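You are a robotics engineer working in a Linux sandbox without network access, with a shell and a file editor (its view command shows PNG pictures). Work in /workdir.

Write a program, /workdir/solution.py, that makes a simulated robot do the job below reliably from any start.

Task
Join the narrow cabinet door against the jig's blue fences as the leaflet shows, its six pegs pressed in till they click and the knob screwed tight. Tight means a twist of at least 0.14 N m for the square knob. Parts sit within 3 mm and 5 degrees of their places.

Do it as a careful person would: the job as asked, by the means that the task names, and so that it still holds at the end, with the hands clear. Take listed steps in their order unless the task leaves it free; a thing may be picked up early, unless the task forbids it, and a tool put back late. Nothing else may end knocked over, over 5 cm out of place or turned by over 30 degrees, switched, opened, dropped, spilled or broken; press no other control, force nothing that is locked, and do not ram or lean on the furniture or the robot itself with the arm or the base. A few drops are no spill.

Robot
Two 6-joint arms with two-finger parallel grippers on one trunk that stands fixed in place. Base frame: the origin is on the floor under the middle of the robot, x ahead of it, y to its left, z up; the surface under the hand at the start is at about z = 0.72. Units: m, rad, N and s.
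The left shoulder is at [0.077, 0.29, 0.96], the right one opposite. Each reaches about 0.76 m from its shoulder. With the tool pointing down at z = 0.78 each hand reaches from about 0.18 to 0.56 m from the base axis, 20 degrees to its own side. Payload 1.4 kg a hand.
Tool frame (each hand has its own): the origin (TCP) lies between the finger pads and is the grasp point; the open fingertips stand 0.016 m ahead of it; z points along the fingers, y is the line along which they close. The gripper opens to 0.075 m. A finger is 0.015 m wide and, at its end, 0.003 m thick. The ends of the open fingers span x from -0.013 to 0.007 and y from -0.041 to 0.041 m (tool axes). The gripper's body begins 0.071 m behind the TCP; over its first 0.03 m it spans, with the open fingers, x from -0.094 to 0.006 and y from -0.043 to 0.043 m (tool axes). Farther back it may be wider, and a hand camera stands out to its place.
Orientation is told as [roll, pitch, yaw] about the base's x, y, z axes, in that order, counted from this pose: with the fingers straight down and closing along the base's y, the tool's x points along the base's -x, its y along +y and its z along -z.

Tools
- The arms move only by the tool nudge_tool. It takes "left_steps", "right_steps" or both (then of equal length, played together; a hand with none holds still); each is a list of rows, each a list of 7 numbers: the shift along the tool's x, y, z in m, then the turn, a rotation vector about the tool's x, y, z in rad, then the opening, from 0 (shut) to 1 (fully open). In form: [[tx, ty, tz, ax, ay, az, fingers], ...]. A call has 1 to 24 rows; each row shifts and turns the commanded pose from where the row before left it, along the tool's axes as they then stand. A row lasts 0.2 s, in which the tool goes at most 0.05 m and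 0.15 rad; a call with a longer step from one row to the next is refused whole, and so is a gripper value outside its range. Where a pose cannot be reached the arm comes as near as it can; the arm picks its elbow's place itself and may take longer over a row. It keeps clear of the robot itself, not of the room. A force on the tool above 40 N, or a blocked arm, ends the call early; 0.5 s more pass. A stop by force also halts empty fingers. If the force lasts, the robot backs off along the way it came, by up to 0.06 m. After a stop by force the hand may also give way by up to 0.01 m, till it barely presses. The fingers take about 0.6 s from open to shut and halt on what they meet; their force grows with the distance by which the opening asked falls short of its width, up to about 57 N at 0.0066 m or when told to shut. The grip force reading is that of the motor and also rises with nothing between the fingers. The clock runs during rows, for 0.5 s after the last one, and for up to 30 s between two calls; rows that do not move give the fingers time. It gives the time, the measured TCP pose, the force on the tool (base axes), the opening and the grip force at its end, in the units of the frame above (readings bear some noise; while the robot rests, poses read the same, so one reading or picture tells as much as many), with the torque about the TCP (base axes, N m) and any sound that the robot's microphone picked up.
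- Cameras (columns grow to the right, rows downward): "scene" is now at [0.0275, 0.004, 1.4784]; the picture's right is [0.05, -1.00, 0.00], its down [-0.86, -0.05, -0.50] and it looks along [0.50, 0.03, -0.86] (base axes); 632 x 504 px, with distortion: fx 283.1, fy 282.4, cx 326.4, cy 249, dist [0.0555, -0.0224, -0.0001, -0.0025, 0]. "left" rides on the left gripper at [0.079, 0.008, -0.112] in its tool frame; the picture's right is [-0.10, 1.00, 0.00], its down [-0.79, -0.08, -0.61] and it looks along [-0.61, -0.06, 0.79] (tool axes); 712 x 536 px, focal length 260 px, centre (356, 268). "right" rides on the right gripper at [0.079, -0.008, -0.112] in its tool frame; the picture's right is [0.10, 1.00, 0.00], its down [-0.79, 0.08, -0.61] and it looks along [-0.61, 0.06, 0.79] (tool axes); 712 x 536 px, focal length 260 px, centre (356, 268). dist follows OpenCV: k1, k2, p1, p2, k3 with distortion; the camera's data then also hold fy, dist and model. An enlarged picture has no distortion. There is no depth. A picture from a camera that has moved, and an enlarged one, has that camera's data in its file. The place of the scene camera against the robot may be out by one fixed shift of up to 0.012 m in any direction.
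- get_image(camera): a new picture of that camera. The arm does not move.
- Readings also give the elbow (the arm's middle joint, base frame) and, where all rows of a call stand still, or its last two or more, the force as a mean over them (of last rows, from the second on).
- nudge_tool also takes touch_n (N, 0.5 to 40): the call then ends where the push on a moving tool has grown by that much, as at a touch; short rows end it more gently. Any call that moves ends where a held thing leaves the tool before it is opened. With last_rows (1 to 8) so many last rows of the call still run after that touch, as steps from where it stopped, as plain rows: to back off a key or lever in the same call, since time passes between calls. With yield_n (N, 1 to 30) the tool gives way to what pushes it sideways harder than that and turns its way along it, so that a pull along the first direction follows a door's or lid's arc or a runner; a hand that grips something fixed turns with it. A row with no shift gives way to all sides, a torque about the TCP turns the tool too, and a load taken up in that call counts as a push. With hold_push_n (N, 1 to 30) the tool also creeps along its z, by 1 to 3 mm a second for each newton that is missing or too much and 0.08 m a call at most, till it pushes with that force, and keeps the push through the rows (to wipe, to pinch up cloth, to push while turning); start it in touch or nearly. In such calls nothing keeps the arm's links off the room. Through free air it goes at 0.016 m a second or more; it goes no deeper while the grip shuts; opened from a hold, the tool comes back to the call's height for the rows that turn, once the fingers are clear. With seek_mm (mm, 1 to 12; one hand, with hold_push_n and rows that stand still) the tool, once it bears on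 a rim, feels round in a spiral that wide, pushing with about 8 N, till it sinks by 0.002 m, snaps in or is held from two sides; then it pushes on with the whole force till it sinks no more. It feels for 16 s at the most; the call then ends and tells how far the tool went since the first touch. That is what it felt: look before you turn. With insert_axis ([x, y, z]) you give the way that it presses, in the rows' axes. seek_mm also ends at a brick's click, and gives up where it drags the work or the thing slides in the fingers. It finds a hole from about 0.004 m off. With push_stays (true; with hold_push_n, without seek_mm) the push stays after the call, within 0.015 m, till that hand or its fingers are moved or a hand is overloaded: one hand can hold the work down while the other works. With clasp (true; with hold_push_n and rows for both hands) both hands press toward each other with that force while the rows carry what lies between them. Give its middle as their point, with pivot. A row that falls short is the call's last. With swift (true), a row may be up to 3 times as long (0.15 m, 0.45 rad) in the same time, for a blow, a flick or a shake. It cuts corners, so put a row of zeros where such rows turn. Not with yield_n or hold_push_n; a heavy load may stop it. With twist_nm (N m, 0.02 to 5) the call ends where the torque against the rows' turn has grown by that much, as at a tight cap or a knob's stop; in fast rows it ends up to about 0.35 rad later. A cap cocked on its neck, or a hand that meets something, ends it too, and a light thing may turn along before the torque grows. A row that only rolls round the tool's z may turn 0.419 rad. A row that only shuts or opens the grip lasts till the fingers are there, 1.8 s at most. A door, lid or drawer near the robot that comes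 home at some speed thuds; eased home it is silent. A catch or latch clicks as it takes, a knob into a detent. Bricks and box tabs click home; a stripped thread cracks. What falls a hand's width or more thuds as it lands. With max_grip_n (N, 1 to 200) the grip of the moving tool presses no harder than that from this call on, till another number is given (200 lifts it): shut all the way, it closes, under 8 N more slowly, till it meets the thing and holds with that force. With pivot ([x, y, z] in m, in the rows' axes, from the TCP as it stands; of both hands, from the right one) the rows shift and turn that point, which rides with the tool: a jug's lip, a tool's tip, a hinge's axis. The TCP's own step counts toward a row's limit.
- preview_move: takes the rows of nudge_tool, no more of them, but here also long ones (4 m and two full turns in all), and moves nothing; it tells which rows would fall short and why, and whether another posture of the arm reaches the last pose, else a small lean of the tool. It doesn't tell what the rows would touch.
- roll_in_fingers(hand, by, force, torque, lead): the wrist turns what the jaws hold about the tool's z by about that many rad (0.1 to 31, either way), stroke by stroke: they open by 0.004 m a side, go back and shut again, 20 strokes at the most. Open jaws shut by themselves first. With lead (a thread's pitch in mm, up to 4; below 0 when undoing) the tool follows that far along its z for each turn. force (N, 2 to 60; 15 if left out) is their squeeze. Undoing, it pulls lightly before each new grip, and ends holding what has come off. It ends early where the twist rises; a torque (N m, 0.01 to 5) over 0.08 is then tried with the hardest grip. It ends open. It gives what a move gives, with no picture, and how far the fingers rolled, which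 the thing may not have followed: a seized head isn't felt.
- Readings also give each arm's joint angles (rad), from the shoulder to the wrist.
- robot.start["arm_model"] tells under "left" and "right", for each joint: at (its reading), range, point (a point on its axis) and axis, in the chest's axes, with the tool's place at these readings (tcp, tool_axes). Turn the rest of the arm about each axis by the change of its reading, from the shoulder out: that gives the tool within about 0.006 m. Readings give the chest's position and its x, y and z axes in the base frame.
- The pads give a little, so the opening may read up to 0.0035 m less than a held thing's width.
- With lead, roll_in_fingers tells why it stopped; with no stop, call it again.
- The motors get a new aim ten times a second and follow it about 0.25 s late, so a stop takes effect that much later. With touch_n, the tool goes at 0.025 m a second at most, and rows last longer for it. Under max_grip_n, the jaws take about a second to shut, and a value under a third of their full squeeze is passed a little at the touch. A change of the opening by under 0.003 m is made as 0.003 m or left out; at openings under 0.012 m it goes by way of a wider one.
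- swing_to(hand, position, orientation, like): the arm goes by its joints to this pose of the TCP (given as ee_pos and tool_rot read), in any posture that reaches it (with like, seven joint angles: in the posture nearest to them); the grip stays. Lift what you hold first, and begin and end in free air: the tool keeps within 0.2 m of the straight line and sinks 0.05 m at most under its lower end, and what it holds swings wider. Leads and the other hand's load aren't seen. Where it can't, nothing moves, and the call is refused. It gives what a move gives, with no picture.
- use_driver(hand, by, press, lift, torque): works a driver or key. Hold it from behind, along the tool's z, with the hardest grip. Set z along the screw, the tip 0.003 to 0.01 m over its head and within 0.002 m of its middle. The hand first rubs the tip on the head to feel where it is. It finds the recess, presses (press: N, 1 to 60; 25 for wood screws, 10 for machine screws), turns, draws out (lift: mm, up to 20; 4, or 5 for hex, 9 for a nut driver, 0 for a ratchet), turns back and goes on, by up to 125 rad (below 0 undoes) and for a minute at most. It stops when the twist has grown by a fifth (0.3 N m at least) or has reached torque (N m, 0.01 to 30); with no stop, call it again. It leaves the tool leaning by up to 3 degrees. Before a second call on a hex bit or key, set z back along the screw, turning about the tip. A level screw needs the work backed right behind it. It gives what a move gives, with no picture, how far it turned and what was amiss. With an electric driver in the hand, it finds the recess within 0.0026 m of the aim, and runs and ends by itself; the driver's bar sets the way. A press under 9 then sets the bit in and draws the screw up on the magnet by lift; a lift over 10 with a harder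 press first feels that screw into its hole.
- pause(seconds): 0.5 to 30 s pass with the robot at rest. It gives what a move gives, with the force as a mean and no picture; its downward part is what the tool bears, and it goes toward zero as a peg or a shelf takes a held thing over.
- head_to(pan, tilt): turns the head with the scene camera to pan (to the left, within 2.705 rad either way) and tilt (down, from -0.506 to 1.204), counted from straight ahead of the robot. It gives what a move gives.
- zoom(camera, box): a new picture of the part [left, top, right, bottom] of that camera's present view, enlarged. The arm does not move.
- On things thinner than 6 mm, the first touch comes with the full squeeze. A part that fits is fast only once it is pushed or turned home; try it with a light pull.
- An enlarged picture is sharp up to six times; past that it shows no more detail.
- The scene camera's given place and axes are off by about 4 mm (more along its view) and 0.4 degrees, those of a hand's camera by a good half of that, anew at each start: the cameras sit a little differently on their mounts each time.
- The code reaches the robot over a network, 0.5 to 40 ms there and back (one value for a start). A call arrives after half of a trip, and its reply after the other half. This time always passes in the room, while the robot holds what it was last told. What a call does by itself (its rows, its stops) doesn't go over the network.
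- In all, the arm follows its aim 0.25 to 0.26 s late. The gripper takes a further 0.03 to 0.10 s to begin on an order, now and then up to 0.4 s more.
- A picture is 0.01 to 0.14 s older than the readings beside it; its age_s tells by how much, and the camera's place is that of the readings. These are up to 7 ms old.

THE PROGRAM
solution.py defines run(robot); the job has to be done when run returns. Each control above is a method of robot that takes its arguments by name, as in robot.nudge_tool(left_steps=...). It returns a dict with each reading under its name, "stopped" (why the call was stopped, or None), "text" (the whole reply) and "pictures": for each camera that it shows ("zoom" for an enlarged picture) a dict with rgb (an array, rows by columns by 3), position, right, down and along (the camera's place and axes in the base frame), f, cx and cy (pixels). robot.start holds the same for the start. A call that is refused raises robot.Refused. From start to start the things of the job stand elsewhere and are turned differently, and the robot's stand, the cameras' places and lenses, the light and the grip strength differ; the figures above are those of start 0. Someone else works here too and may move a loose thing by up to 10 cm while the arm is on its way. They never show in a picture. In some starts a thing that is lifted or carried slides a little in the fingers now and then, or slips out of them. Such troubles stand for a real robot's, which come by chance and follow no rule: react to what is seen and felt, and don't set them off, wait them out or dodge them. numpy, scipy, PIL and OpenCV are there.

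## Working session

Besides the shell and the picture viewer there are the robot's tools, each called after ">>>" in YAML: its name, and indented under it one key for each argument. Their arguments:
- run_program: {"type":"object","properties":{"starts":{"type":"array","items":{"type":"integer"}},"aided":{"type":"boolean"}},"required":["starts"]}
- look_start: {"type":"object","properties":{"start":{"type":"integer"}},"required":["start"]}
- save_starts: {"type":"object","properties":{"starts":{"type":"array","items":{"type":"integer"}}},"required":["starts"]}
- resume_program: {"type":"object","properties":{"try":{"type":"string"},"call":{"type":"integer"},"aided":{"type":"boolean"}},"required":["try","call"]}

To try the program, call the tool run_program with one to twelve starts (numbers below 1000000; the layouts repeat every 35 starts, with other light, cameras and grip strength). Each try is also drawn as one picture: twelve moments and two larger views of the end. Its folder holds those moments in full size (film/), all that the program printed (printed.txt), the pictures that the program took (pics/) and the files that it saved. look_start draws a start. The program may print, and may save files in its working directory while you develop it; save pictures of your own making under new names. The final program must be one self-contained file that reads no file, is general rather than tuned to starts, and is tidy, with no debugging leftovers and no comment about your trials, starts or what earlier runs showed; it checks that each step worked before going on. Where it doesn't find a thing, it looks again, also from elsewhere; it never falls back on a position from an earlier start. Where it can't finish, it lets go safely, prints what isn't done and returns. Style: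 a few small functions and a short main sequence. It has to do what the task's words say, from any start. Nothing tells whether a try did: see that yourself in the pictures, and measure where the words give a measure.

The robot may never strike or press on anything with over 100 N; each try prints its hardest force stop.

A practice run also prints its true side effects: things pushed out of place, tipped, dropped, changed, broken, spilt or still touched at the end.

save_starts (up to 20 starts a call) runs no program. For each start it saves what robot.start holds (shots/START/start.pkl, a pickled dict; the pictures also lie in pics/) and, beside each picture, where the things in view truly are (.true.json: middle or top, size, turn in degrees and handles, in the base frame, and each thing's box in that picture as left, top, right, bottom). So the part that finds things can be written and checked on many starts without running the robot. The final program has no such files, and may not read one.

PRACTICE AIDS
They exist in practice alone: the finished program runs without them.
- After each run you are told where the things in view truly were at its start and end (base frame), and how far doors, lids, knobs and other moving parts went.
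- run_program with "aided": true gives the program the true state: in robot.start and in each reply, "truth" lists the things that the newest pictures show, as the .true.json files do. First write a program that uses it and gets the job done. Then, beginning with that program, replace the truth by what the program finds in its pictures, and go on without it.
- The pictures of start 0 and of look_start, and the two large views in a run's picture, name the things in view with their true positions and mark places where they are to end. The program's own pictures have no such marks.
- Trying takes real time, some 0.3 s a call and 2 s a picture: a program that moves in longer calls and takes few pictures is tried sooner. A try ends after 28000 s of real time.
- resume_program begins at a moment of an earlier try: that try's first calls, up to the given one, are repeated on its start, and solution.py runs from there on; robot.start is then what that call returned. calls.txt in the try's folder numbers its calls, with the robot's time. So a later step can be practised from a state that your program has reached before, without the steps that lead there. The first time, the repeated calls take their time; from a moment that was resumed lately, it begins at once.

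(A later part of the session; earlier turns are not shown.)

```bash
cd /workdir && wc -l src/*.py exp/*.py && cat src/00_head.py src/10_shapes.py src/20_fit.py
```

```text
   84 src/00_head.py
  114 src/10_shapes.py
  185 src/20_fit.py
  203 src/30_find.py
  212 src/40_arm.py
  178 src/50_bench.py
  235 src/60_carry.py
  112 src/70_frame.py
   39 exp/e1.py
   11 exp/e2.py
   36 exp/util.py
 1409 total
"""Join the narrow cabinet door on its jig: frame, six pegs, knob.

The head camera finds the things; the hand cameras, matched against edge models of the things, tell where the
soft arms truly are.  Lengths are in m and angles in rad, except in the shapes, which are given in mm.
"""
import functools
import itertools
from collections import Counter, namedtuple

import cv2
import numpy as np
from scipy.spatial import ConvexHull
from scipy.spatial.transform import Rotation

TABLE = 0.72
BOARD = TABLE + 0.012
DOOR_TOP = BOARD + 0.019
UP = np.array([0.0, 0.0, 1.0])
FINGERS_DOWN = np.diag([-1.0, 1.0, -1.0])
RANDOM = np.random.default_rng(0)
DEG = np.pi / 180


class Trouble(Exception):
    """A step did not work out."""


# ---------------------------------------------------------------- poses

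def turn(vector):
    """The matrix of a rotation vector; like the other functions here, it takes one or many."""
    vector = np.asarray(vector, float)
    return Rotation.from_rotvec(vector.reshape(-1, 3)).as_matrix().reshape(*vector.shape, 3)


def pose(place=(0, 0, 0), axes=np.eye(3)):
    T = np.zeros((*np.broadcast_shapes(np.shape(place)[:-1], np.shape(axes)[:-2]), 4, 4))
    T[..., :3, :3], T[..., :3, 3], T[..., 3, 3] = axes, place, 1
    return T


def flat(x, y, z=0.0, yaw=0.0):
    return pose((x, y, z), turn((0, 0, yaw)))


def inverse(T):
    return np.linalg.inv(T)


def apply(T, points):
    origin = T[:3, 3] if T.ndim == 2 else T[..., None, :3, 3]
    return np.asarray(points, float) @ T[..., :3, :3].swapaxes(-1, -2) + origin


def shifted(T, by):
    return pose(T[..., :3, 3] + by, T[..., :3, :3])


def twisted(T, twist):
    """T shifted by twist[:3] and turned about its own origin by twist[3:], both in the outer axes."""
    return pose(T[..., :3, 3] + twist[..., :3], turn(twist[..., 3:]) @ T[..., :3, :3])


def twist_to(start, end):
    change = end[..., :3, :3] @ start[..., :3, :3].swapaxes(-1, -2)
    vector = Rotation.from_matrix(change.reshape(-1, 3, 3)).as_rotvec().reshape(change.shape[:-1])
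    return np.concatenate([end[..., :3, 3] - start[..., :3, 3], vector], -1)


def heading(T):
    return np.arctan2(T[..., 1, 0], T[..., 0, 0])


def wrap(angle, period=2 * np.pi):
    return (angle + period / 2) % period - period / 2


def norm(v):
    return np.linalg.norm(v, axis=-1)


def tool_axes(yaw, tilt, lean=0.0):
    """Fingers down, then pointed ahead by tilt (the camera sinks), leant sideways and turned to yaw."""
    return turn((0, 0, yaw)) @ turn((lean, 0, 0)) @ turn((0, -tilt, 0)) @ FINGERS_DOWN

# ---------------------------------------------------------------- shapes

def box(x0, x1, y0, y1, z0, z1):
    return np.array(list(itertools.product((x0, x1), (y0, y1), (z0, z1))), float)


def slab(half_x, half_y, z0, z1):
    return box(-half_x, half_x, -half_y, half_y, z0, z1)


def ring(radius, z, x=0.0, y=0.0, corners=16):
    a = np.linspace(0, 2 * np.pi, corners + 1)
    return np.c_[x + radius * np.cos(a), y + radius * np.sin(a), np.full(len(a), z)]


def lathe(*profile):
    return np.vstack([ring(radius, z, corners=20)[1:] for radius, z in profile])


class Shape:
    """Convex solids and lines drawn on them, with points along every edge that a picture may show."""

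    def __init__(self, solids, lines=(), holes=(), step=2.0, floor=-np.inf):
        self.planes, self.holes, edges = [], np.reshape(holes, (-1, 3)) / 1000, []
        for corners in solids:
            hull = ConvexHull(corners)
            self.planes.append(np.unique(hull.equations.round(5), axis=0) * (1, 1, 1, 0.001))
            faces = hull.equations[:, :3]
            for i, k in itertools.product(range(len(faces)), range(3)):
                j = hull.neighbors[i, k]
                if j > i and faces[i] @ faces[j] < 0.9995:
                    edges.append((*corners[np.delete(hull.simplices[i], k)], faces[i], faces[j]))
        for line in [*lines, *(ring(3.3, z, x, y) for x, y, z in holes)]:
            edges += [(a, b, UP, -UP) for a, b in zip(line, line[1:])]
        samples = []
        for a, b, one, other in edges:
            count = max(1, round(norm(b - a) / step))
            samples += [((a + (b - a) * (k + 0.5) / count) / 1000, (b - a) / norm(b - a), one, other) for k in range(count)]
        samples = np.array(samples)
        self.skin = samples[np.unique((samples[:, 0] * 500 / step).round(), axis=0, return_index=True)[1], 0]
        self.points, self.tangents, self.one, self.other = samples[samples[:, 0, 2] > floor].transpose(1, 0, 2)
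        self.creases = (self.one * self.other).sum(1) < 0.85
        self.solids = [corners / 1000 for corners in solids]
        self.radius = norm(self.points).max()
        corners = np.vstack([self.points, *self.solids])
        self.bounds = corners.min(0), corners.max(0)

    def outline(self, eye):
        """Which points lie on a crease or on the silhouette, seen from the eye."""
        rays = eye - self.points
        one, other = (rays * self.one).sum(1) > 0, (rays * self.other).sum(1) > 0
        return (one != other) | (self.creases & one)

    def hides(self, points, eye):
        hidden = np.zeros(len(points), bool)
        for planes in self.planes:
            near = points @ planes[:, :3].T + planes[:, 3] + 2e-4
            rise = planes[:, :3] @ eye + planes[:, 3] + 2e-4 - near
            t = -near / np.where(np.abs(rise) < 1e-12, 1e-12, rise)
            hidden |= np.where(rise < 0, t, 0).max(1).clip(0) < np.where(rise >= 0, t, 1).min(1).clip(max=1)
        return hidden

    def distance(self, points):
        """A lower bound on how far the points are from the shape; below zero inside."""
        return np.min([(points @ planes[:, :3].T + planes[:, 3]).max(-1) for planes in self.planes], 0)


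RAIL_SOLIDS = [slab(23, 20, 0, 19), np.vstack([slab(41.5, 14, 6.2, 12.8), slab(45.2, 10.4, 7.6, 11.4)])]
RAIL_HOLES = [ring(3.3, 12.8, x) for x in (-35, 35)]
LEANING = pose(axes=turn((0, 27 * DEG, 0)))
LEAFLET_LINES = [apply(LEANING, [(0, y, 10), (0, y, 271)]) for y in range(-200, 201, 100)] + [
    apply(LEANING, [(0, -200, z), (0, 200, z)]) for z in (10, 97, 184)]
SHAPES = {
    "leaflet": Shape([apply(LEANING, box(0, 1, -211, 211, 0, 297))], LEAFLET_LINES, step=8),
    "jig": Shape([box(-165, 20, -350, 24, 0, 12), box(0, 20, -350, 24, 12, 24.3), box(-165, 0, 0, 24, 12, 24.3)],
                 [ring(4, 24.3, x, y) for x, y in ((11, 13), (11, -165), (11, -335), (-144.5, 13))], step=4),
    "stile": Shape([slab(21, 165, 0, 19)], holes=[(-9, y, 19) for y in (-145, 0, 145)], step=3, floor=0),
    "rail": Shape(RAIL_SOLIDS, RAIL_HOLES, floor=0),
    "knob rail": Shape(RAIL_SOLIDS + [lathe((2, 19), (2, 30), (1.2, 31))], RAIL_HOLES, floor=0),
    "panel": Shape([np.vstack([slab(27, 52, 6.5, 12.8), slab(29, 50, 8, 11.5)]),
                    np.vstack([slab(19, 47.6, 12.8, 12.8), slab(11.6, 39.7, 18.7, 19)])]),
    "knob": Shape([slab(14.8, 14.8, 17, 24.8), lathe((10, 0), (10, 2), (5, 5)), lathe((4.5, 5), (4.5, 17))],
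                  step=1.5),
    "holder": Shape([slab(45, 66, 0, 18)], holes=[(x, y, 18) for x in (-25, 25) for y in (-46, 0, 46)], step=3, floor=0),
    "peg": Shape([lathe((7, -5), (7, 3.3), (6.2, 4.4), (3, 5)), lathe((1.7, -17), (3, -14.6), (3, -5))], step=1),
}


class Thing:
    def __init__(self, kind, T, shape=None):
        self.kind, self.pose, self.shape = kind, T, shape or SHAPES[kind]
        self.match = 0.0

    @property
    def place(self):
        return self.pose[:3, 3]


FINGER = Shape([np.vstack([box(-6, 6.5, -0.5, 3.8, 16.5, 16.5), box(-24, 7, -0.5, 7, -6, -6)]),
                np.vstack([box(-24, 7, -0.5, 7, -6, -6), box(-75, 8, -0.5, 30, -62, -62)])])
TIP_OUTLINE = np.array([(6.1, 43.3, -6), (5.5, 40.7, 14.6), (5.5, 39.6, 16), (5.5, 37.5, 14.9), (-5.2, 37.5, 14.5),
                        (-23.2, 37.5, -6)])
OPEN_TIPS = Shape([], [TIP_OUTLINE, TIP_OUTLINE * (1, -1, 1)], step=0.6)
TRUNK = Thing("trunk", np.eye(4), Shape([box(-100, 152, -500, 500, 900, 930)], step=100))
PALM = Shape([box(-96, 9, -62, 62, -200, -56)])


def gripper_things(tool, width):
    """The fingers and the palm, as things that hide others."""
    mirror = np.diag([1.0, -1, 1, 1])
    return [Thing("palm", tool, PALM)] + [Thing("finger", tool @ side @ pose((0, width / 2, 0)), FINGER)
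                                          for side in (np.eye(4), mirror)]


# ---------------------------------------------------------------- matching shapes to pictures

def facing_of(normals):
    return np.round(np.arctan2(normals[:, 1], normals[:, 0]) * 8 / np.pi).astype(int) % 8


def gradients(tone):
    """The slope of the colour that changes most, and for eight directions whether it faces about that way."""
    dx, dy = (cv2.Sobel(tone, cv2.CV_32F, *order) / 8 for order in ((1, 0), (0, 1)))
    channel = (dx ** 2 + dy ** 2).argmax(2)[..., None]
    dx, dy = (np.take_along_axis(d, channel, 2)[..., 0] for d in (dx, dy))
    angle = np.arctan2(dy, dx)
    return dx, dy, [np.abs(wrap(angle - k * np.pi / 8, np.pi)) < 0.36 for k in range(8)]


class Picture:
    def __init__(self, data):
        self.rgb, self.f, self.centre = data["rgb"], data["f"], np.array([data["cx"], data["cy"]])
        self.size = np.array(self.rgb.shape[1::-1])
        self.told = pose(data["position"],
                         Rotation.from_matrix(np.c_[data["right"], data["down"], data["along"]]).as_matrix())
        self.tone = cv2.GaussianBlur(np.log(self.rgb.astype(np.float32) + 40), (0, 0), 0.9)

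    def distances(self):
        """For each of eight directions, how many pixels it is to the next edge that faces about that way."""
        dx, dy, facing = gradients(self.tone)
        edges = cv2.Canny(np.int16(dx * 8000), np.int16(dy * 8000), 120, 240, L2gradient=True) > 0
        return np.array([cv2.distanceTransform(np.uint8(~(edges & way)), cv2.DIST_L2, 3) for way in facing])

    def pixels(self, camera, points):
        seen = apply(inverse(camera), points)
        return seen[..., :2] / seen[..., 2:].clip(0.005) * self.f + self.centre

    def within(self, pixels, margin=3):
        return ((pixels > margin) & (pixels < self.size - 1 - margin)).all(-1)

    def find_edges(self, pixels, normals, reach):
        """How far along its normal each pixel lies from the likeliest edge, and how strong that edge is."""
        steps = np.arange(-reach - 2.0, reach + 3)
        line = pixels[:, None] + normals[:, None] * steps[:, None]
        along = normals[:, None, ::-1] * (1, -1)
        profile = sum(cv2.remap(self.tone, (line + along * k).astype(np.float32), None, cv2.INTER_LINEAR,
                                borderMode=cv2.BORDER_REPLICATE) for k in (-1.5, 0, 1.5)) / 3
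        slope = norm(profile[:, 2:] - profile[:, :-2]) / 2
        before, here, after = slope[:, :-2], slope[:, 1:-1], slope[:, 2:]
        merit = np.sqrt(here) * (here > before) * (here >= after) * np.exp(-0.8 * (steps[2:-2] / reach) ** 2)
        best = np.arange(len(pixels)), merit.argmax(1)
        bend = np.minimum(before[best] - 2 * here[best] + after[best], -1e-9)
        return steps[2:-2][best[1]] + ((before[best] - after[best]) / bend / 2).clip(-1, 1), here[best] * (merit[best] > 0)


def spread(*sigmas):
    """A square root of a twist's covariance, without the directions that are fixed."""
    return np.diag(sigmas)[:, np.array(sigmas) > 0]


def sliding(shift, angle):
    return spread(shift, shift, 0, 0, 0, angle)


FIXED = np.zeros((6, 0))


class Fit:
    """Moves a camera and some things, each within its spread, till their edges lie on those in the pictures.

    The camera sits at `mount` on a carrier; `loose` pairs things with spreads; `cover` only hides edges.
    """

    def __init__(self, pictures, carrier, mount, doubt, loose, cover=()):
        self.pictures, self.mount, self.cover = pictures, mount, list(cover)
        self.things = [thing for thing, _ in loose]
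        self.starts = [carrier] + [thing.pose for thing in self.things]
        self.roots = [doubt] + [root for _, root in loose]
        ends = np.cumsum([0] + [root.shape[1] for root in self.roots])
        self.spans = [slice(a, b) for a, b in zip(ends, ends[1:])]
        self.guess = np.zeros(ends[-1])
        self.information = np.eye(ends[-1])
        self.matches, self.overall = [0.0] * len(self.things), 0.0

    def poses(self):
        return [twisted(T, root @ self.guess[span]) for T, root, span in zip(self.starts, self.roots, self.spans)]

    def visible(self):
        carrier, *poses = self.poses()
        eye = (carrier @ self.mount)[:3, 3]
        blockers = [(t.shape, T) for t, T in zip(self.things, poses)] + [(t.shape, t.pose) for t in self.cover]
        result = []
        for thing, T in zip(self.things, poses):
            chosen = np.flatnonzero(thing.shape.outline(apply(inverse(T), eye)))
            sight = (T[:3, 3] - eye) / norm(T[:3, 3] - eye)
            for shape, at in blockers:
                if norm(np.cross(at[:3, 3] - eye, sight)) < shape.radius + 2 * thing.shape.radius:
                    back = inverse(at)
                    chosen = chosen[~shape.hides(apply(back @ T, thing.shape.points[chosen]), apply(back, eye))]
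            result.append(chosen)
        return result

    def project(self, picture, visible):
        """Pixels, normals, sizes of a mm in pixels, owners and derivatives by the guess of the edge points."""
        carrier, *poses = self.poses()
        camera, parts = carrier @ self.mount, []
        for k, (thing, T, chosen) in enumerate(zip(self.things, poses, visible)):
            points = apply(T, thing.shape.points[chosen])
            seen = apply(inverse(camera), points)
            depth = seen[:, 2:].clip(0.005)
            by_place = (camera[:3, :2].T - (seen[:, :2] / depth)[..., None] * camera[:3, 2]) * (picture.f / depth)[..., None]
            tangents = np.einsum("nij,nj->ni", by_place, thing.shape.tangents[chosen] @ T[:3, :3].T)
            slope = np.zeros((len(points), 2, len(self.guess)))
            for index, origin, sign in ((0, carrier, -1), (k + 1, T, 1)):
                by_turn = np.cross((points - origin[:3, 3])[:, None], by_place)
                slope[..., self.spans[index]] = sign * np.concatenate([by_place, by_turn], 2) @ self.roots[index]
            pixels = picture.pixels(camera, points)
            keep = picture.within(pixels) & (seen[:, 2] > 0.02) & (norm(tangents) > 0.25 * picture.f / depth[:, 0])
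            normals = tangents[:, ::-1] * (1, -1) / norm(tangents).clip(1e-9)[:, None]
            parts.append([a[keep] for a in (pixels, normals, picture.f / depth[:, 0] / 1000, np.full(len(keep), k), slope)])
        return [np.concatenate(column) for column in zip(*parts)]

    def search(self, tries=1000):
        """Annealed random search over the whole spread, in the first picture."""
        picture = self.pictures[0]
        pixels, normals, _, owner, slope = self.project(picture, self.visible())
        if len(pixels) < 10:
            return self
        share = np.bincount(owner)[owner] ** -0.5
        some = RANDOM.choice(len(pixels), min(300, len(pixels)), replace=False, p=share / share.sum())
        pixels, normals, slope = pixels[some], normals[some], slope[some]
        facing, distances = facing_of(normals), picture.distances
        across = np.einsum("ni,nik->nk", normals, slope)
        stiffness = across.T @ across / len(across)
        guesses = RANDOM.normal(size=(tries, len(self.guess))) * 1.3
        guesses[0] = self.guess
        for blur in np.geomspace(max(3.0, np.trace(stiffness) ** 0.5 / 2.5), 2, 9):
            moved = pixels + ((guesses - self.guess) @ slope.reshape(-1, len(self.guess)).T).reshape(tries, -1, 2)
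            column, row = moved.clip(0, picture.size - 1).round().astype(int).transpose(2, 0, 1)
            closeness = np.exp(-0.5 * (distances[facing, row, column] / blur) ** 2).mean(1)
            score = 70 * closeness - 0.5 * (guesses ** 2).sum(1)
            best = guesses[score.argmax()]
            odds = np.exp((score - score.max()) / 2.5)
            step = np.linalg.cholesky(np.linalg.inv(4 * np.eye(len(best)) + 1.5 * stiffness / blur ** 2))
            guesses = guesses[RANDOM.choice(tries, tries, p=odds / odds.sum())] + RANDOM.normal(size=guesses.shape) @ step.T
            guesses[0] = best
        self.guess = best
        return self

    def refine(self, reaches=(7, 5, 4, 3, 3)):
        """Robust least squares on the nearest edges; also tells how much of each thing lies on an edge."""
        for count, reach in enumerate(reaches):
            if count % 2 == 0:
                visible = self.visible()
            rows = []
            for picture in self.pictures:
                pixels, normals, scale, owner, slope = self.project(picture, visible)
                if len(pixels):
                    offset, strength = picture.find_edges(pixels, normals, reach)
                    rows.append((offset, strength, np.hypot(0.5, 0.15 * scale), owner, np.einsum("ni,nik->nk", normals, slope)))
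            if not rows:
                return self
            offset, strength, noise, owner, slope = (np.concatenate(column) for column in zip(*rows))
            trust = ((strength - 0.012) / 0.025).clip(0, 1)
            change = np.zeros_like(self.guess)
            for _ in range(4):
                miss = offset - slope @ change
                weight = trust / (noise ** 2 + miss ** 2 * (3 / reach) ** 2) / 8
                self.information = np.eye(len(change)) + slope.T @ (slope * weight[:, None])
                change = np.linalg.solve(self.information, slope.T @ (weight * offset) - self.guess)
            self.guess = self.guess + change
        on_edge = (strength > 0.018) & (np.abs(offset - slope @ change) < 2 * noise)
        self.matches = [on_edge[owner == k].sum() / max(20, (owner == k).sum()) for k in range(len(self.things))]
        self.overall = on_edge.sum() / max(60, len(on_edge))
        return self

    def keep(self):
        """Gives the things their fitted poses and returns the carrier's."""
        carrier, *poses = self.poses()
        for thing, T, match in zip(self.things, poses, self.matches):
            thing.pose, thing.match = T, match
        return carrier


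    def kept(self):
        self.keep()
        return self.things[0]
```

```bash
cd /workdir && cat src/30_find.py src/40_arm.py
```

```text
# ---------------------------------------------------------------- finding things with the head camera

REGION = box(0.17, 0.83, -0.6, 0.6, TABLE, TABLE + 0.03)
CELL = 0.0025


def mosaic(tiles):
    """Enlarged pictures from one place, joined into one picture."""
    f = np.mean([tile["f"] for tile in tiles])
    corners = [((0, 0), tile["rgb"].shape[1::-1]) - np.array([tile["cx"], tile["cy"]]) for tile in tiles]
    corners = np.vstack([c * f / tile["f"] for c, tile in zip(corners, tiles)])
    centre, size = -corners.min(0), tuple(int(n) for n in np.ptp(corners, axis=0))
    total, weight = 0, 1e-6
    for tile in tiles:
        scale = f / tile["f"]
        warp = np.c_[scale * np.eye(2), centre - scale * np.array([tile["cx"], tile["cy"]])]
        inner = np.pad(np.ones(np.array(tile["rgb"].shape[:2]) - 6, np.uint8), 3)
        share = cv2.warpAffine(cv2.distanceTransform(inner, cv2.DIST_L1, 3).clip(0, 12), warp, size)[..., None]
        total = total + share * cv2.warpAffine(tile["rgb"], warp, size, flags=cv2.INTER_CUBIC)
        weight = weight + share
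    return Picture({**tiles[0], "rgb": np.uint8(total / weight), "f": f, "cx": centre[0], "cy": centre[1]})


class Overview:
    """A picture of the table from high up, and the search for things in it."""

    def __init__(self, picture, camera, cover):
        self.picture, self.camera, self.cover, self.maps = picture, camera, list(cover), {}
        self.xs, self.ys = (np.arange(REGION[0, k] - 0.03, REGION[-1, k], CELL / 2) for k in (0, 1))

    def open_view(self):
        """Which pixels no cover takes up."""
        mask = np.uint8(self.picture.rgb.any(2))
        for thing in self.cover:
            for solid in thing.shape.solids:
                corners = self.picture.pixels(self.camera, apply(thing.pose, solid))
                cv2.fillConvexPoly(mask, cv2.convexHull(np.int32(corners.clip(-9999, 9999))), 0)
        return cv2.erode(mask, np.ones((5, 5)))

    def edge_map(self, height):
        """Seen from straight above at this height: how near each cell is to an edge, for eight directions."""
        if height not in self.maps:
            points = np.stack(np.broadcast_arrays(self.xs, self.ys[:, None], TABLE + height), -1)
            pixels = self.picture.pixels(self.camera, points).astype(np.float32)
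            dx, dy, facing = gradients(cv2.remap(self.picture.tone, pixels, None, cv2.INTER_LINEAR))
            strength = ((np.hypot(dx, dy) - 0.012) / 0.06).clip(0, 1)
            near = np.array([cv2.blur(cv2.dilate(strength * way, np.ones((3, 3))), (3, 3)) for way in facing])
            near = np.where(cv2.remap(self.open_view, pixels, None, cv2.INTER_NEAREST), near, 0.2)
            self.maps[height] = np.pad(np.uint16(100 * near[:, ::2, ::2]), ((0, 0), (160, 160), (160, 160)))
        return self.maps[height]

    def candidates(self, kind, count):
        """The poses on the table in which the edges of the shape's upper faces lie best on edges."""
        shape = SHAPES[kind]
        upper = np.flatnonzero((np.maximum(shape.one[:, 2], shape.other[:, 2]) > 0.99) & (shape.points[:, 2] < 0.03))
        upper = upper[np.linspace(0, len(upper) - 1, 70).astype(int)]
        heights = np.array([0.0125, 0.019, 0.0245])[np.digitize(shape.points[upper, 2], (0.016, 0.022))]
        rows, columns = len(self.ys[::2]), len(self.xs[::2])
        best, best_yaw = np.zeros((rows, columns), np.uint16), np.zeros((rows, columns))
        limit = {"jig": 0.2, "knob": np.pi / 4}.get(kind, np.pi / 2)
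        for yaw in np.arange(-limit, limit, 0.0035 / shape.radius):
            offsets = np.round(apply(flat(0, 0, 0, yaw), shape.points[upper])[:, :2] / CELL).astype(int) + 160
            facing = facing_of(apply(flat(0, 0, 0, yaw + np.pi / 2), shape.tangents[upper]))
            score = sum(self.edge_map(height)[k, j:j + rows, i:i + columns]
                        for (i, j), k, height in zip(offsets, facing, heights))
            best_yaw[score > best] = yaw
            best = np.maximum(best, score)
        for _ in range(count):
            j, i = np.unravel_index(best.argmax(), best.shape)
            cv2.circle(best, (int(i), int(j)), 7, 0, -1)
            yield flat(self.xs[2 * i], self.ys[2 * j], TABLE, best_yaw[j, i])

    def fit(self, kind, T, root, doubt=FIXED, more_cover=()):
        return Fit([self.picture], self.camera, np.eye(4), doubt, [(Thing(kind, T), root)], [*self.cover, *more_cover])

    def find_jig(self):
        """Finds the jig and, by its known size, the true height and tilt of the camera."""
        fits = [self.fit("jig", T, sliding(0.008, 0.015), spread(0, 0, 0.008, 0.006, 0.006, 0)).search().refine()
                for T in self.candidates("jig", 4)]
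        fit = max(fits, key=lambda fit: fit.matches[0])
        self.camera, self.maps = fit.keep(), {}
        return fit.things[0]

    def find_leaflet(self, jig):
        fits = [self.fit("leaflet", jig.pose @ flat(x, y), sliding(0.025, 0.12)).search().refine()
                for x in (0.07, 0.11, 0.15) for y in (-0.21, -0.16, -0.11)]
        return max(fits, key=lambda fit: fit.matches[0]).kept()

    def find_parts(self, wanted, known):
        """The best matches, as many of each kind as wanted, that overlap neither each other nor known things."""
        options = []
        for kind in set(wanted):
            for T in self.candidates(kind, wanted.count(kind) + 8):
                options += [self.fit(kind, T @ flat(0, 0, 0, yaw), sliding(0.002, 0.002 / SHAPES[kind].radius)).refine().kept()
                            for yaw in ((0, np.pi) if kind == "stile" else (0,))]
        found = []
        for thing in sorted(options, key=lambda t: -t.match * t.shape.radius ** 0.15):
            if thing.kind.endswith("rail") and (thing.kind == "knob rail") != self.has_stud(thing):
                continue
            if (thing.match > 0.5 and [t.kind for t in found].count(thing.kind) < wanted.count(thing.kind)
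                    and not any(overlap(thing, other) for other in found + known)):
                found.append(thing)
        return found

    def has_stud(self, rail):
        spots = apply(rail.pose, np.vstack([ring(radius, z) for radius in (0.5, 1.5, 3) for z in (19, 23, 27)]) / 1000)
        pixels = self.picture.pixels(self.camera, spots).astype(np.float32)
        tones = cv2.remap(self.picture.tone, pixels[None], None, cv2.INTER_LINEAR)[0]
        return np.ptp(tones, axis=0).max() > 0.25

    def hue(self):
        """Red over green and green over blue, judged against the grey table."""
        tone = np.log(cv2.GaussianBlur(self.picture.rgb.astype(np.float32), (0, 0), 0.8) + 8)
        hue = tone[..., :2] - tone[..., 1:]
        return hue - np.median(hue[(norm(hue) < 0.25) & (self.open_view > 0)], 0)

    def table_edge(self, start, outward):
        """Where the grey of the table, or the view of it, ends on the way outward from the start."""
        across = np.cross(UP, outward) * np.linspace(-0.14, 0.14, 40)[:, None]
        line = start + np.outer(np.arange(0, 0.35, 0.002), outward)
        pixels = self.picture.pixels(self.camera, line[:, None] + across).astype(np.float32)
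        other = np.where(self.open_view, self.hue.sum(2) > 0.17, 1).astype(np.float32)
        off = cv2.remap(other, pixels, None, cv2.INTER_NEAREST, borderValue=1).mean(1) > 0.8
        return line[np.r_[off[:-1], True].argmax()]

    def walnut(self):
        """How much each pixel has the pegs' colour."""
        hue = self.hue
        return ((hue[..., 0] - 0.7 * np.abs(hue[..., 1] - 0.5 * hue[..., 0]) - 0.04) / 0.13).clip(0, 1) * self.open_view

    def find_pegs(self, count, known):
        size, found = 0.007 * self.picture.f / (self.camera[2, 3] - TABLE), []
        blobs = cv2.GaussianBlur(self.walnut, (0, 0), 0.5 * size) - cv2.GaussianBlur(self.walnut, (0, 0), 1.6 * size)
        for _ in range(count + 20):
            row, column = np.unravel_index(blobs.argmax(), blobs.shape)
            if blobs[row, column] < 0.2:
                break
            cv2.circle(blobs, (int(column), int(row)), int(1.8 * size), 0, -1)
            peg = self.peg_at(np.array([column, row]), known)
            if peg.match > 0.66 and all(norm(peg.place - other.place) > 0.011 for other in found + known):
                found.append(peg)
        return sorted(found, key=lambda peg: -peg.match)[:count]

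    def peg_at(self, pixel, known):
        """The peg that best explains the colour and the edges around this pixel."""
        options = map(self.walnut_likeness, peg_poses(self.camera[:3, 3], self.ray(pixel), known))
        options = [(likeness - 0.25 * (T[2, 2] < 0.9 and T[2, 3] > BOARD + 0.01), T) for likeness, T in options]
        pegs = []
        for likeness, T in sorted(options, key=lambda pair: -pair[0])[:3]:
            pegs.append(self.fit("peg", T, sliding(0.001, 0.1), more_cover=known).refine((4, 3, 2)).kept())
            pegs[-1].match = 0.6 * likeness + 0.4 * pegs[-1].match
        return max(pegs, key=lambda peg: peg.match)

    def ray(self, pixel):
        return self.camera[:3, :3] @ np.r_[(pixel - self.picture.centre) / self.picture.f, 1]

    def walnut_likeness(self, T):
        """How well the outline of a peg near this pose covers the colour, and the pose shifted to fit best."""
        solids = SHAPES["peg"].solids[:1 if T[2, 2] > 0.9 else 2]
        middle = self.picture.pixels(self.camera, T[:3, 3])
        scale = norm(T[:3, 3] - self.camera[:3, 3]) / self.picture.f / 0.0004
        outline = np.zeros((100, 100), np.float32)
        for solid in solids:
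            corners = (self.picture.pixels(self.camera, apply(T, solid)) - middle) * scale + 49.5
            cv2.fillConvexPoly(outline, cv2.convexHull(np.int32(corners.round())), 1)
        patch = cv2.warpAffine(self.walnut, np.c_[scale * np.eye(2), 59.5 - scale * middle], (120, 120))
        _, likeness, _, corner = cv2.minMaxLoc(cv2.matchTemplate(patch, outline, cv2.TM_CCOEFF_NORMED))
        ray = self.ray(middle + (np.array(corner) - 10) / scale)
        return likeness, pose(ray_at(self.camera[:3, 3], ray, T[2, 3]), T[:3, :3])


def ray_at(eye, ray, height):
    return eye + ray * (height - eye[2]) / ray[2]


def ground_under(place, things):
    """The height of the highest surface at this place."""
    line = np.c_[np.tile(place[:2], (40, 1)), TABLE + 0.001 * np.arange(40) + 0.0005]
    inside = np.any([thing.shape.distance(apply(inverse(thing.pose), line)) < 0 for thing in things], 0)
    return line[inside, 2].max(initial=TABLE - 0.0005) + 0.0005


def peg_poses(eye, ray, known):
    """How a peg that is seen along this ray may rest: lying, on its head, or in a hole of the holder."""
    ground = ground_under(ray_at(eye, ray, TABLE + 0.007), known)
    ground = ground_under(ray_at(eye, ray, ground + 0.007), known)
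    for yaw in np.arange(24) * 15 * DEG:
        yield flat(*ray_at(eye, ray, ground + 0.007), yaw) @ pose(axes=turn((0, -np.pi / 2, 0)))
    yield pose(ray_at(eye, ray, ground + 0.005), FINGERS_DOWN)
    for thing in known:
        for hole in apply(thing.pose, thing.shape.holes):
            if norm(ray_at(eye, ray, hole[2] + 0.005) - hole - 0.005 * UP) < 0.009:
                yield pose(hole + 0.005 * UP)


def overlap(one, other):
    low = [apply(inverse(b.pose) @ a.pose, a.shape.points * 0.9 + a.shape.points.mean(0) * 0.1) * (1, 1, 0) + (0, 0, 0.01)
           for a, b in ((one, other), (other, one))]
    return min(other.shape.distance(low[0]).min(), one.shape.distance(low[1]).min()) < -0.001

# ---------------------------------------------------------------- an arm, and how it differs from its readings

JOINTS = [0, 1, 3, 4, 5, 6]
ERROR_SIZES = np.r_[[0.04] * 6, 0.004, 0.004, 0.008, 0.008, [0.009] * 3, 0.015, 0.015, [0.0007] * 3]
USUAL_SAG = (0, 0.001, 0.011, 0.015)
LOCAL_SIZES = np.r_[[0.0008] * 3, [0.003] * 3]
FRICTION_LAG = np.array([2.0, 4.0, 3.5, 7.0, 8.0, 8.0]) / 1000
READING_NOISE = np.r_[[0.0003] * 3, [0.001] * 3]


def read_pose(reply, side):
    return pose(reply[side + "_ee_pos"], Rotation.from_euler("xyz", reply[side + "_tool_rot"]).as_matrix() @ FINGERS_DOWN)


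def straight(*corners):
    """Poses close together on straight lines through the corners."""
    poses = [corners[0]]
    for corner in corners[1:]:
        leg = twist_to(poses[-1], corner)
        count = int(max(norm(leg[:3]) / 0.008, norm(leg[3:]) / 0.05)) + 2
        poses += list(twisted(poses[-1], np.outer(np.arange(1, count + 1) / count, leg)))
    return np.array(poses)


class Linkage:
    """The arm's joints, with a Kalman filter on its errors.

    The errors are: six joint offsets, four sags under gravity, the base's shift and tilt, the tool's shift, and a
    twist that holds only near the present pose.
    """

    def __init__(self, start, side):
        model = start["arm_model"][side]
        self.zero, self.limits = np.array(model["at"])[JOINTS], np.array(model["range"])[JOINTS].T + [[0.03], [-0.03]]
        self.limits[0, 2] = 0.36
        self.pivots = np.array(model["point"])[JOINTS] + start["chest position"]
        self.axes = np.array(model["axis"])[JOINTS]
        self.axes /= norm(self.axes)[:, None]
        self.tool = pose(np.add(model["tcp"], start["chest position"]),
                         Rotation.from_matrix(np.transpose(model["tool_axes"])).as_matrix())
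        self.errors = np.r_[np.zeros(6), USUAL_SAG, np.zeros(14)]
        self.covariance = np.diag(np.r_[ERROR_SIZES, LOCAL_SIZES] ** 2)

    def chain(self, q):
        """The tool's pose as it would be read, its twist for each joint, and the joints' places."""
        T, pivots, axes = pose(np.zeros((*q.shape[:-1], 3))), [], []
        for k, (pivot, axis) in enumerate(zip(self.pivots, self.axes)):
            pivots.append(T[..., :3, :3] @ pivot + T[..., :3, 3])
            axes.append(T[..., :3, :3] @ axis)
            R = turn((q[..., k, None] - self.zero[k]) * axis)
            T = T @ pose(pivot - R @ pivot, R)
        T, pivots, axes = T @ self.tool, np.stack(pivots, -2), np.stack(axes, -2)
        return T, np.concatenate([np.cross(axes, T[..., None, :3, 3] - pivots), axes], -1).swapaxes(-1, -2), pivots

    def gravity(self, q):
        """Roughly the torques that the links' weights put on the four middle joints."""
        T, twists, pivots = self.chain(q)
        centres = [(pivots[..., k, :] + pivots[..., k + 1, :]) / 2 for k in (1, 2, 3)]
        centres += [pivots[..., 5, :], (T @ (-0.044, 0, -0.09, 1))[..., :3]]
        weights = 9.81 * np.array([1.3, 1.0, 0.45, 0.4, 0.6])
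        return np.stack([sum(w * (np.cross(UP, c - pivots[..., j, :]) * twists[..., 3:, j]).sum(-1)
                             for c, w in zip(centres[j - 1:], weights[j - 1:])) for j in range(1, 5)], -1)

    def true(self, q):
        """The tool's true pose at these readings, and its twists for each error."""
        torques = self.gravity(q)
        bent = q + self.errors[:6]
        bent[..., 1:5] += self.errors[6:10] * torques
        T, twists, _ = self.chain(bent)
        slope = np.zeros((*q.shape[:-1], 6, len(self.errors)))
        slope[..., :6], slope[..., 6:10] = twists, twists[..., 1:5] * torques[..., None, :]
        slope[..., :5, 10:15], slope[..., :3, 15:18], slope[..., 18:] = np.eye(5), T[..., :3, :3], np.eye(6)
        for k in (0, 1):
            slope[..., :3, 13 + k] = np.cross(np.eye(3)[k], T[..., :3, 3] - self.pivots[0])
        return twisted(T, slope[..., 10:] @ self.errors[10:]), slope

    def solve(self, targets, seed=None, rounds=14):
        """The readings that bring the tool to the targets, and by how much (m) they miss."""
        if seed is None:
            wrist = targets[..., :3, 3] - 0.19 * targets[..., :3, 2] - self.pivots[0]
            seed = np.zeros((*targets.shape[:-2], 6)) + (0, 0.6, 1.6, 0.6, 1.57, 0)
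            seed[..., 0] = self.axes[0, 2] * np.arctan2(wrist[..., 1], wrist[..., 0])
        q, scale = np.zeros((*targets.shape[:-2], 6)) + seed, np.r_[1, 1, 1, 0.15, 0.15, 0.15]
        for _ in range(rounds):
            T, slope = self.true(q)
            miss, twists = twist_to(T, targets) * scale, slope[..., :6] * scale[:, None]
            if norm(miss).max() < 2e-5:
                break
            back = twists.swapaxes(-1, -2)
            step = np.linalg.solve(back @ twists + 2e-5 * np.eye(6), back @ miss[..., None])[..., 0]
            q = (q + step / (np.abs(step).max(-1, keepdims=True) / 0.6).clip(1)).clip(*self.limits)
        return q, norm(miss)

    def forget_local(self, travel):
        kept = np.r_[np.ones(18), np.full(6, np.exp(-travel / 0.15))]
        self.errors *= kept
        self.covariance = self.covariance * np.outer(kept, kept) + np.diag((1 - kept ** 2) * np.r_[ERROR_SIZES, LOCAL_SIZES] ** 2)

    def doubt(self, q):
        slope = self.true(q)[1]
        return np.linalg.cholesky(slope @ self.covariance @ slope.T + np.diag(READING_NOISE ** 2))

    def learn(self, q, fit):
        """Takes in what a fit that began with doubt(q) has found out about the tool's pose."""
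        gain = self.covariance @ self.true(q)[1].T @ np.linalg.inv(fit.roots[0]).T
        self.errors = self.errors + gain @ fit.guess[:6]
        self.covariance = self.covariance - gain @ (np.eye(6) - np.linalg.inv(fit.information)[:6, :6]) @ gain.T


class Arm(Linkage):
    def __init__(self, robot, side):
        super().__init__(robot.start, side)
        self.robot, self.side, self.sign = robot, side, 1 if side == "left" else -1
        self.q, self.opening, self.held, self.hold = self.zero, 0.075, None, None
        self.parking = pose((0.15, 0.55 * self.sign, 1.02), tool_axes(0.9 * self.sign, 0))
        self.view = Picture(robot.start["pictures"][side])
        self.note(robot.start)
        self.command = self.read
        self.mount = inverse(self.read) @ self.view.told

    def note(self, reply):
        self.reply, self.read = reply, read_pose(reply, self.side)
        self.width, self.force = reply[self.side + "_width"], np.array(reply[self.side + "_ft_force"])
        q = self.readings_for(self.read, np.array(reply[self.side + "_joint angles"])[JOINTS])
        self.forget_local(0.25 * norm(q - self.q))
        self.q = q

    def readings_for(self, T, near):
        there, twists, _ = self.chain(near)
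        return near + np.linalg.solve(twists.T @ twists + 1e-4 * np.eye(6), twists.T @ twist_to(there, T))

    @property
    def pose(self):
        return self.true(self.q)[0]

    def send(self, commands, **options):
        """Plays poses, as the robot would read them, row by row; tells whether all were played."""
        for first in range(0, len(commands), 24):
            poses = np.array([self.command, *commands[first:first + 24]])
            steps = twist_to(np.eye(4), inverse(poses[:-1]) @ poses[1:])
            rows = [[*step, float(self.opening / 0.075)] for step in steps.tolist()]
            self.note(self.robot.nudge_tool(**{self.side + "_steps": rows}, **options))
            self.command = poses[-1]
            if self.reply["stopped"]:
                passed = np.vstack([twisted(T, np.outer(np.linspace(0, 1, 50), leg))
                                    for T, leg in zip(poses, twist_to(poses[:-1], poses[1:]))])
                self.command = passed[norm(twist_to(passed, self.read) * (1, 1, 1, 0.1, 0.1, 0.1)).argmin()]
                return False
        return True

    def follow(self, path, pace=1.0, **options):
        """Goes through these joint readings, easing in and out, with each joint's command ahead by its friction."""
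        path = np.vstack([self.q, path])
        lead = self.readings_for(self.command, self.q) - self.q
        for k, step in enumerate(np.diff(path, axis=0), 1):
            way = np.sign(step)
            lead = np.clip(lead + 6 * step, -FRICTION_LAG, FRICTION_LAG) if len(path) > 2 else np.where(
                np.abs(step) > 0.0008, way * np.maximum(FRICTION_LAG, lead * way), lead)
            path[k] += lead
        poses = self.chain(path)[0]
        poses[0] = self.command
        legs = twist_to(poses[:-1], poses[1:])
        time = np.r_[0, np.cumsum(np.maximum(norm(legs[:, :3]) / 0.046, norm(legs[:, 3:]) / 0.138) / pace + 1e-9)]
        count = int(np.ceil(time[-1] + 1.2))
        speeds = np.minimum(np.minimum(np.arange(count) + 0.6, np.arange(count)[::-1] * 0.5 + 0.25), 1)
        at = np.interp(np.cumsum(speeds) / speeds.sum() * time[-1], time, np.arange(len(time)))
        leg = at.astype(int).clip(0, len(legs) - 1)
        commands = twisted(poses[leg], legs[leg] * (at - leg)[:, None])
        return self.send([*commands, commands[-1]], **options)

    def line(self, *targets):
        """Joint readings along straight lines of the tool through the targets."""
        return self.solve(straight(self.pose, *targets)[1:], self.q)[0]

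    def settle(self, target, tolerance=0.0006, tries=4):
        """Small corrections till the tool is at the target."""
        for _ in range(tries):
            if norm(twist_to(self.pose, target) * (1, 1, 1, 0.05, 0.05, 0.05)) < tolerance:
                break
            self.follow([self.solve(target, self.q)[0]])

    def grip(self, opening, **options):
        self.opening = min(opening, 0.075)
        self.send([self.command] * 2, **options)

    def swing(self, T):
        """Goes by the robot's own way to a pose as it is read, which also renews the record of the command."""
        self.robot.swing_to(hand=self.side, position=T[:3, 3].tolist(),
                            orientation=Rotation.from_matrix(T[:3, :3] @ FINGERS_DOWN).as_euler("xyz").tolist())
        self.command = T
        self.send([T])

    def picture(self, points=None, margin=0.02):
        """A picture of the hand's camera, enlarged around the points if there are any."""
        if points is None:
            return Picture(self.robot.get_image(camera=self.side)["pictures"][self.side])
        view, camera = self.view, self.pose @ self.mount
        pixels = view.pixels(camera, points).clip(0, view.size)
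        half = np.ptp(pixels, axis=0) / 2 + margin * view.f / norm(points.mean(0) - camera[:3, 3])
        half = view.size / 2 * np.clip((2 * half / view.size).max(), 1 / 6, 1)
        middle = ((pixels.min(0) + pixels.max(0)) / 2).clip(half, view.size - half)
        return Picture(self.robot.zoom(camera=self.side, box=np.r_[middle - half, middle + half].tolist())["pictures"]["zoom"])

    def find_mount(self):
        """The open fingertips show how the camera sits on the hand."""
        picture = self.picture(apply(self.pose, OPEN_TIPS.points), 0.008)
        fit = Fit([picture], self.mount, np.eye(4), spread(*[0.0025] * 3, *[0.004] * 3),
                  [(Thing("tips", np.eye(4), OPEN_TIPS), FIXED)]).search().refine()
        if fit.matches[0] > 0.8:
            self.mount = fit.keep()
        return fit.matches[0] > 0.8
```

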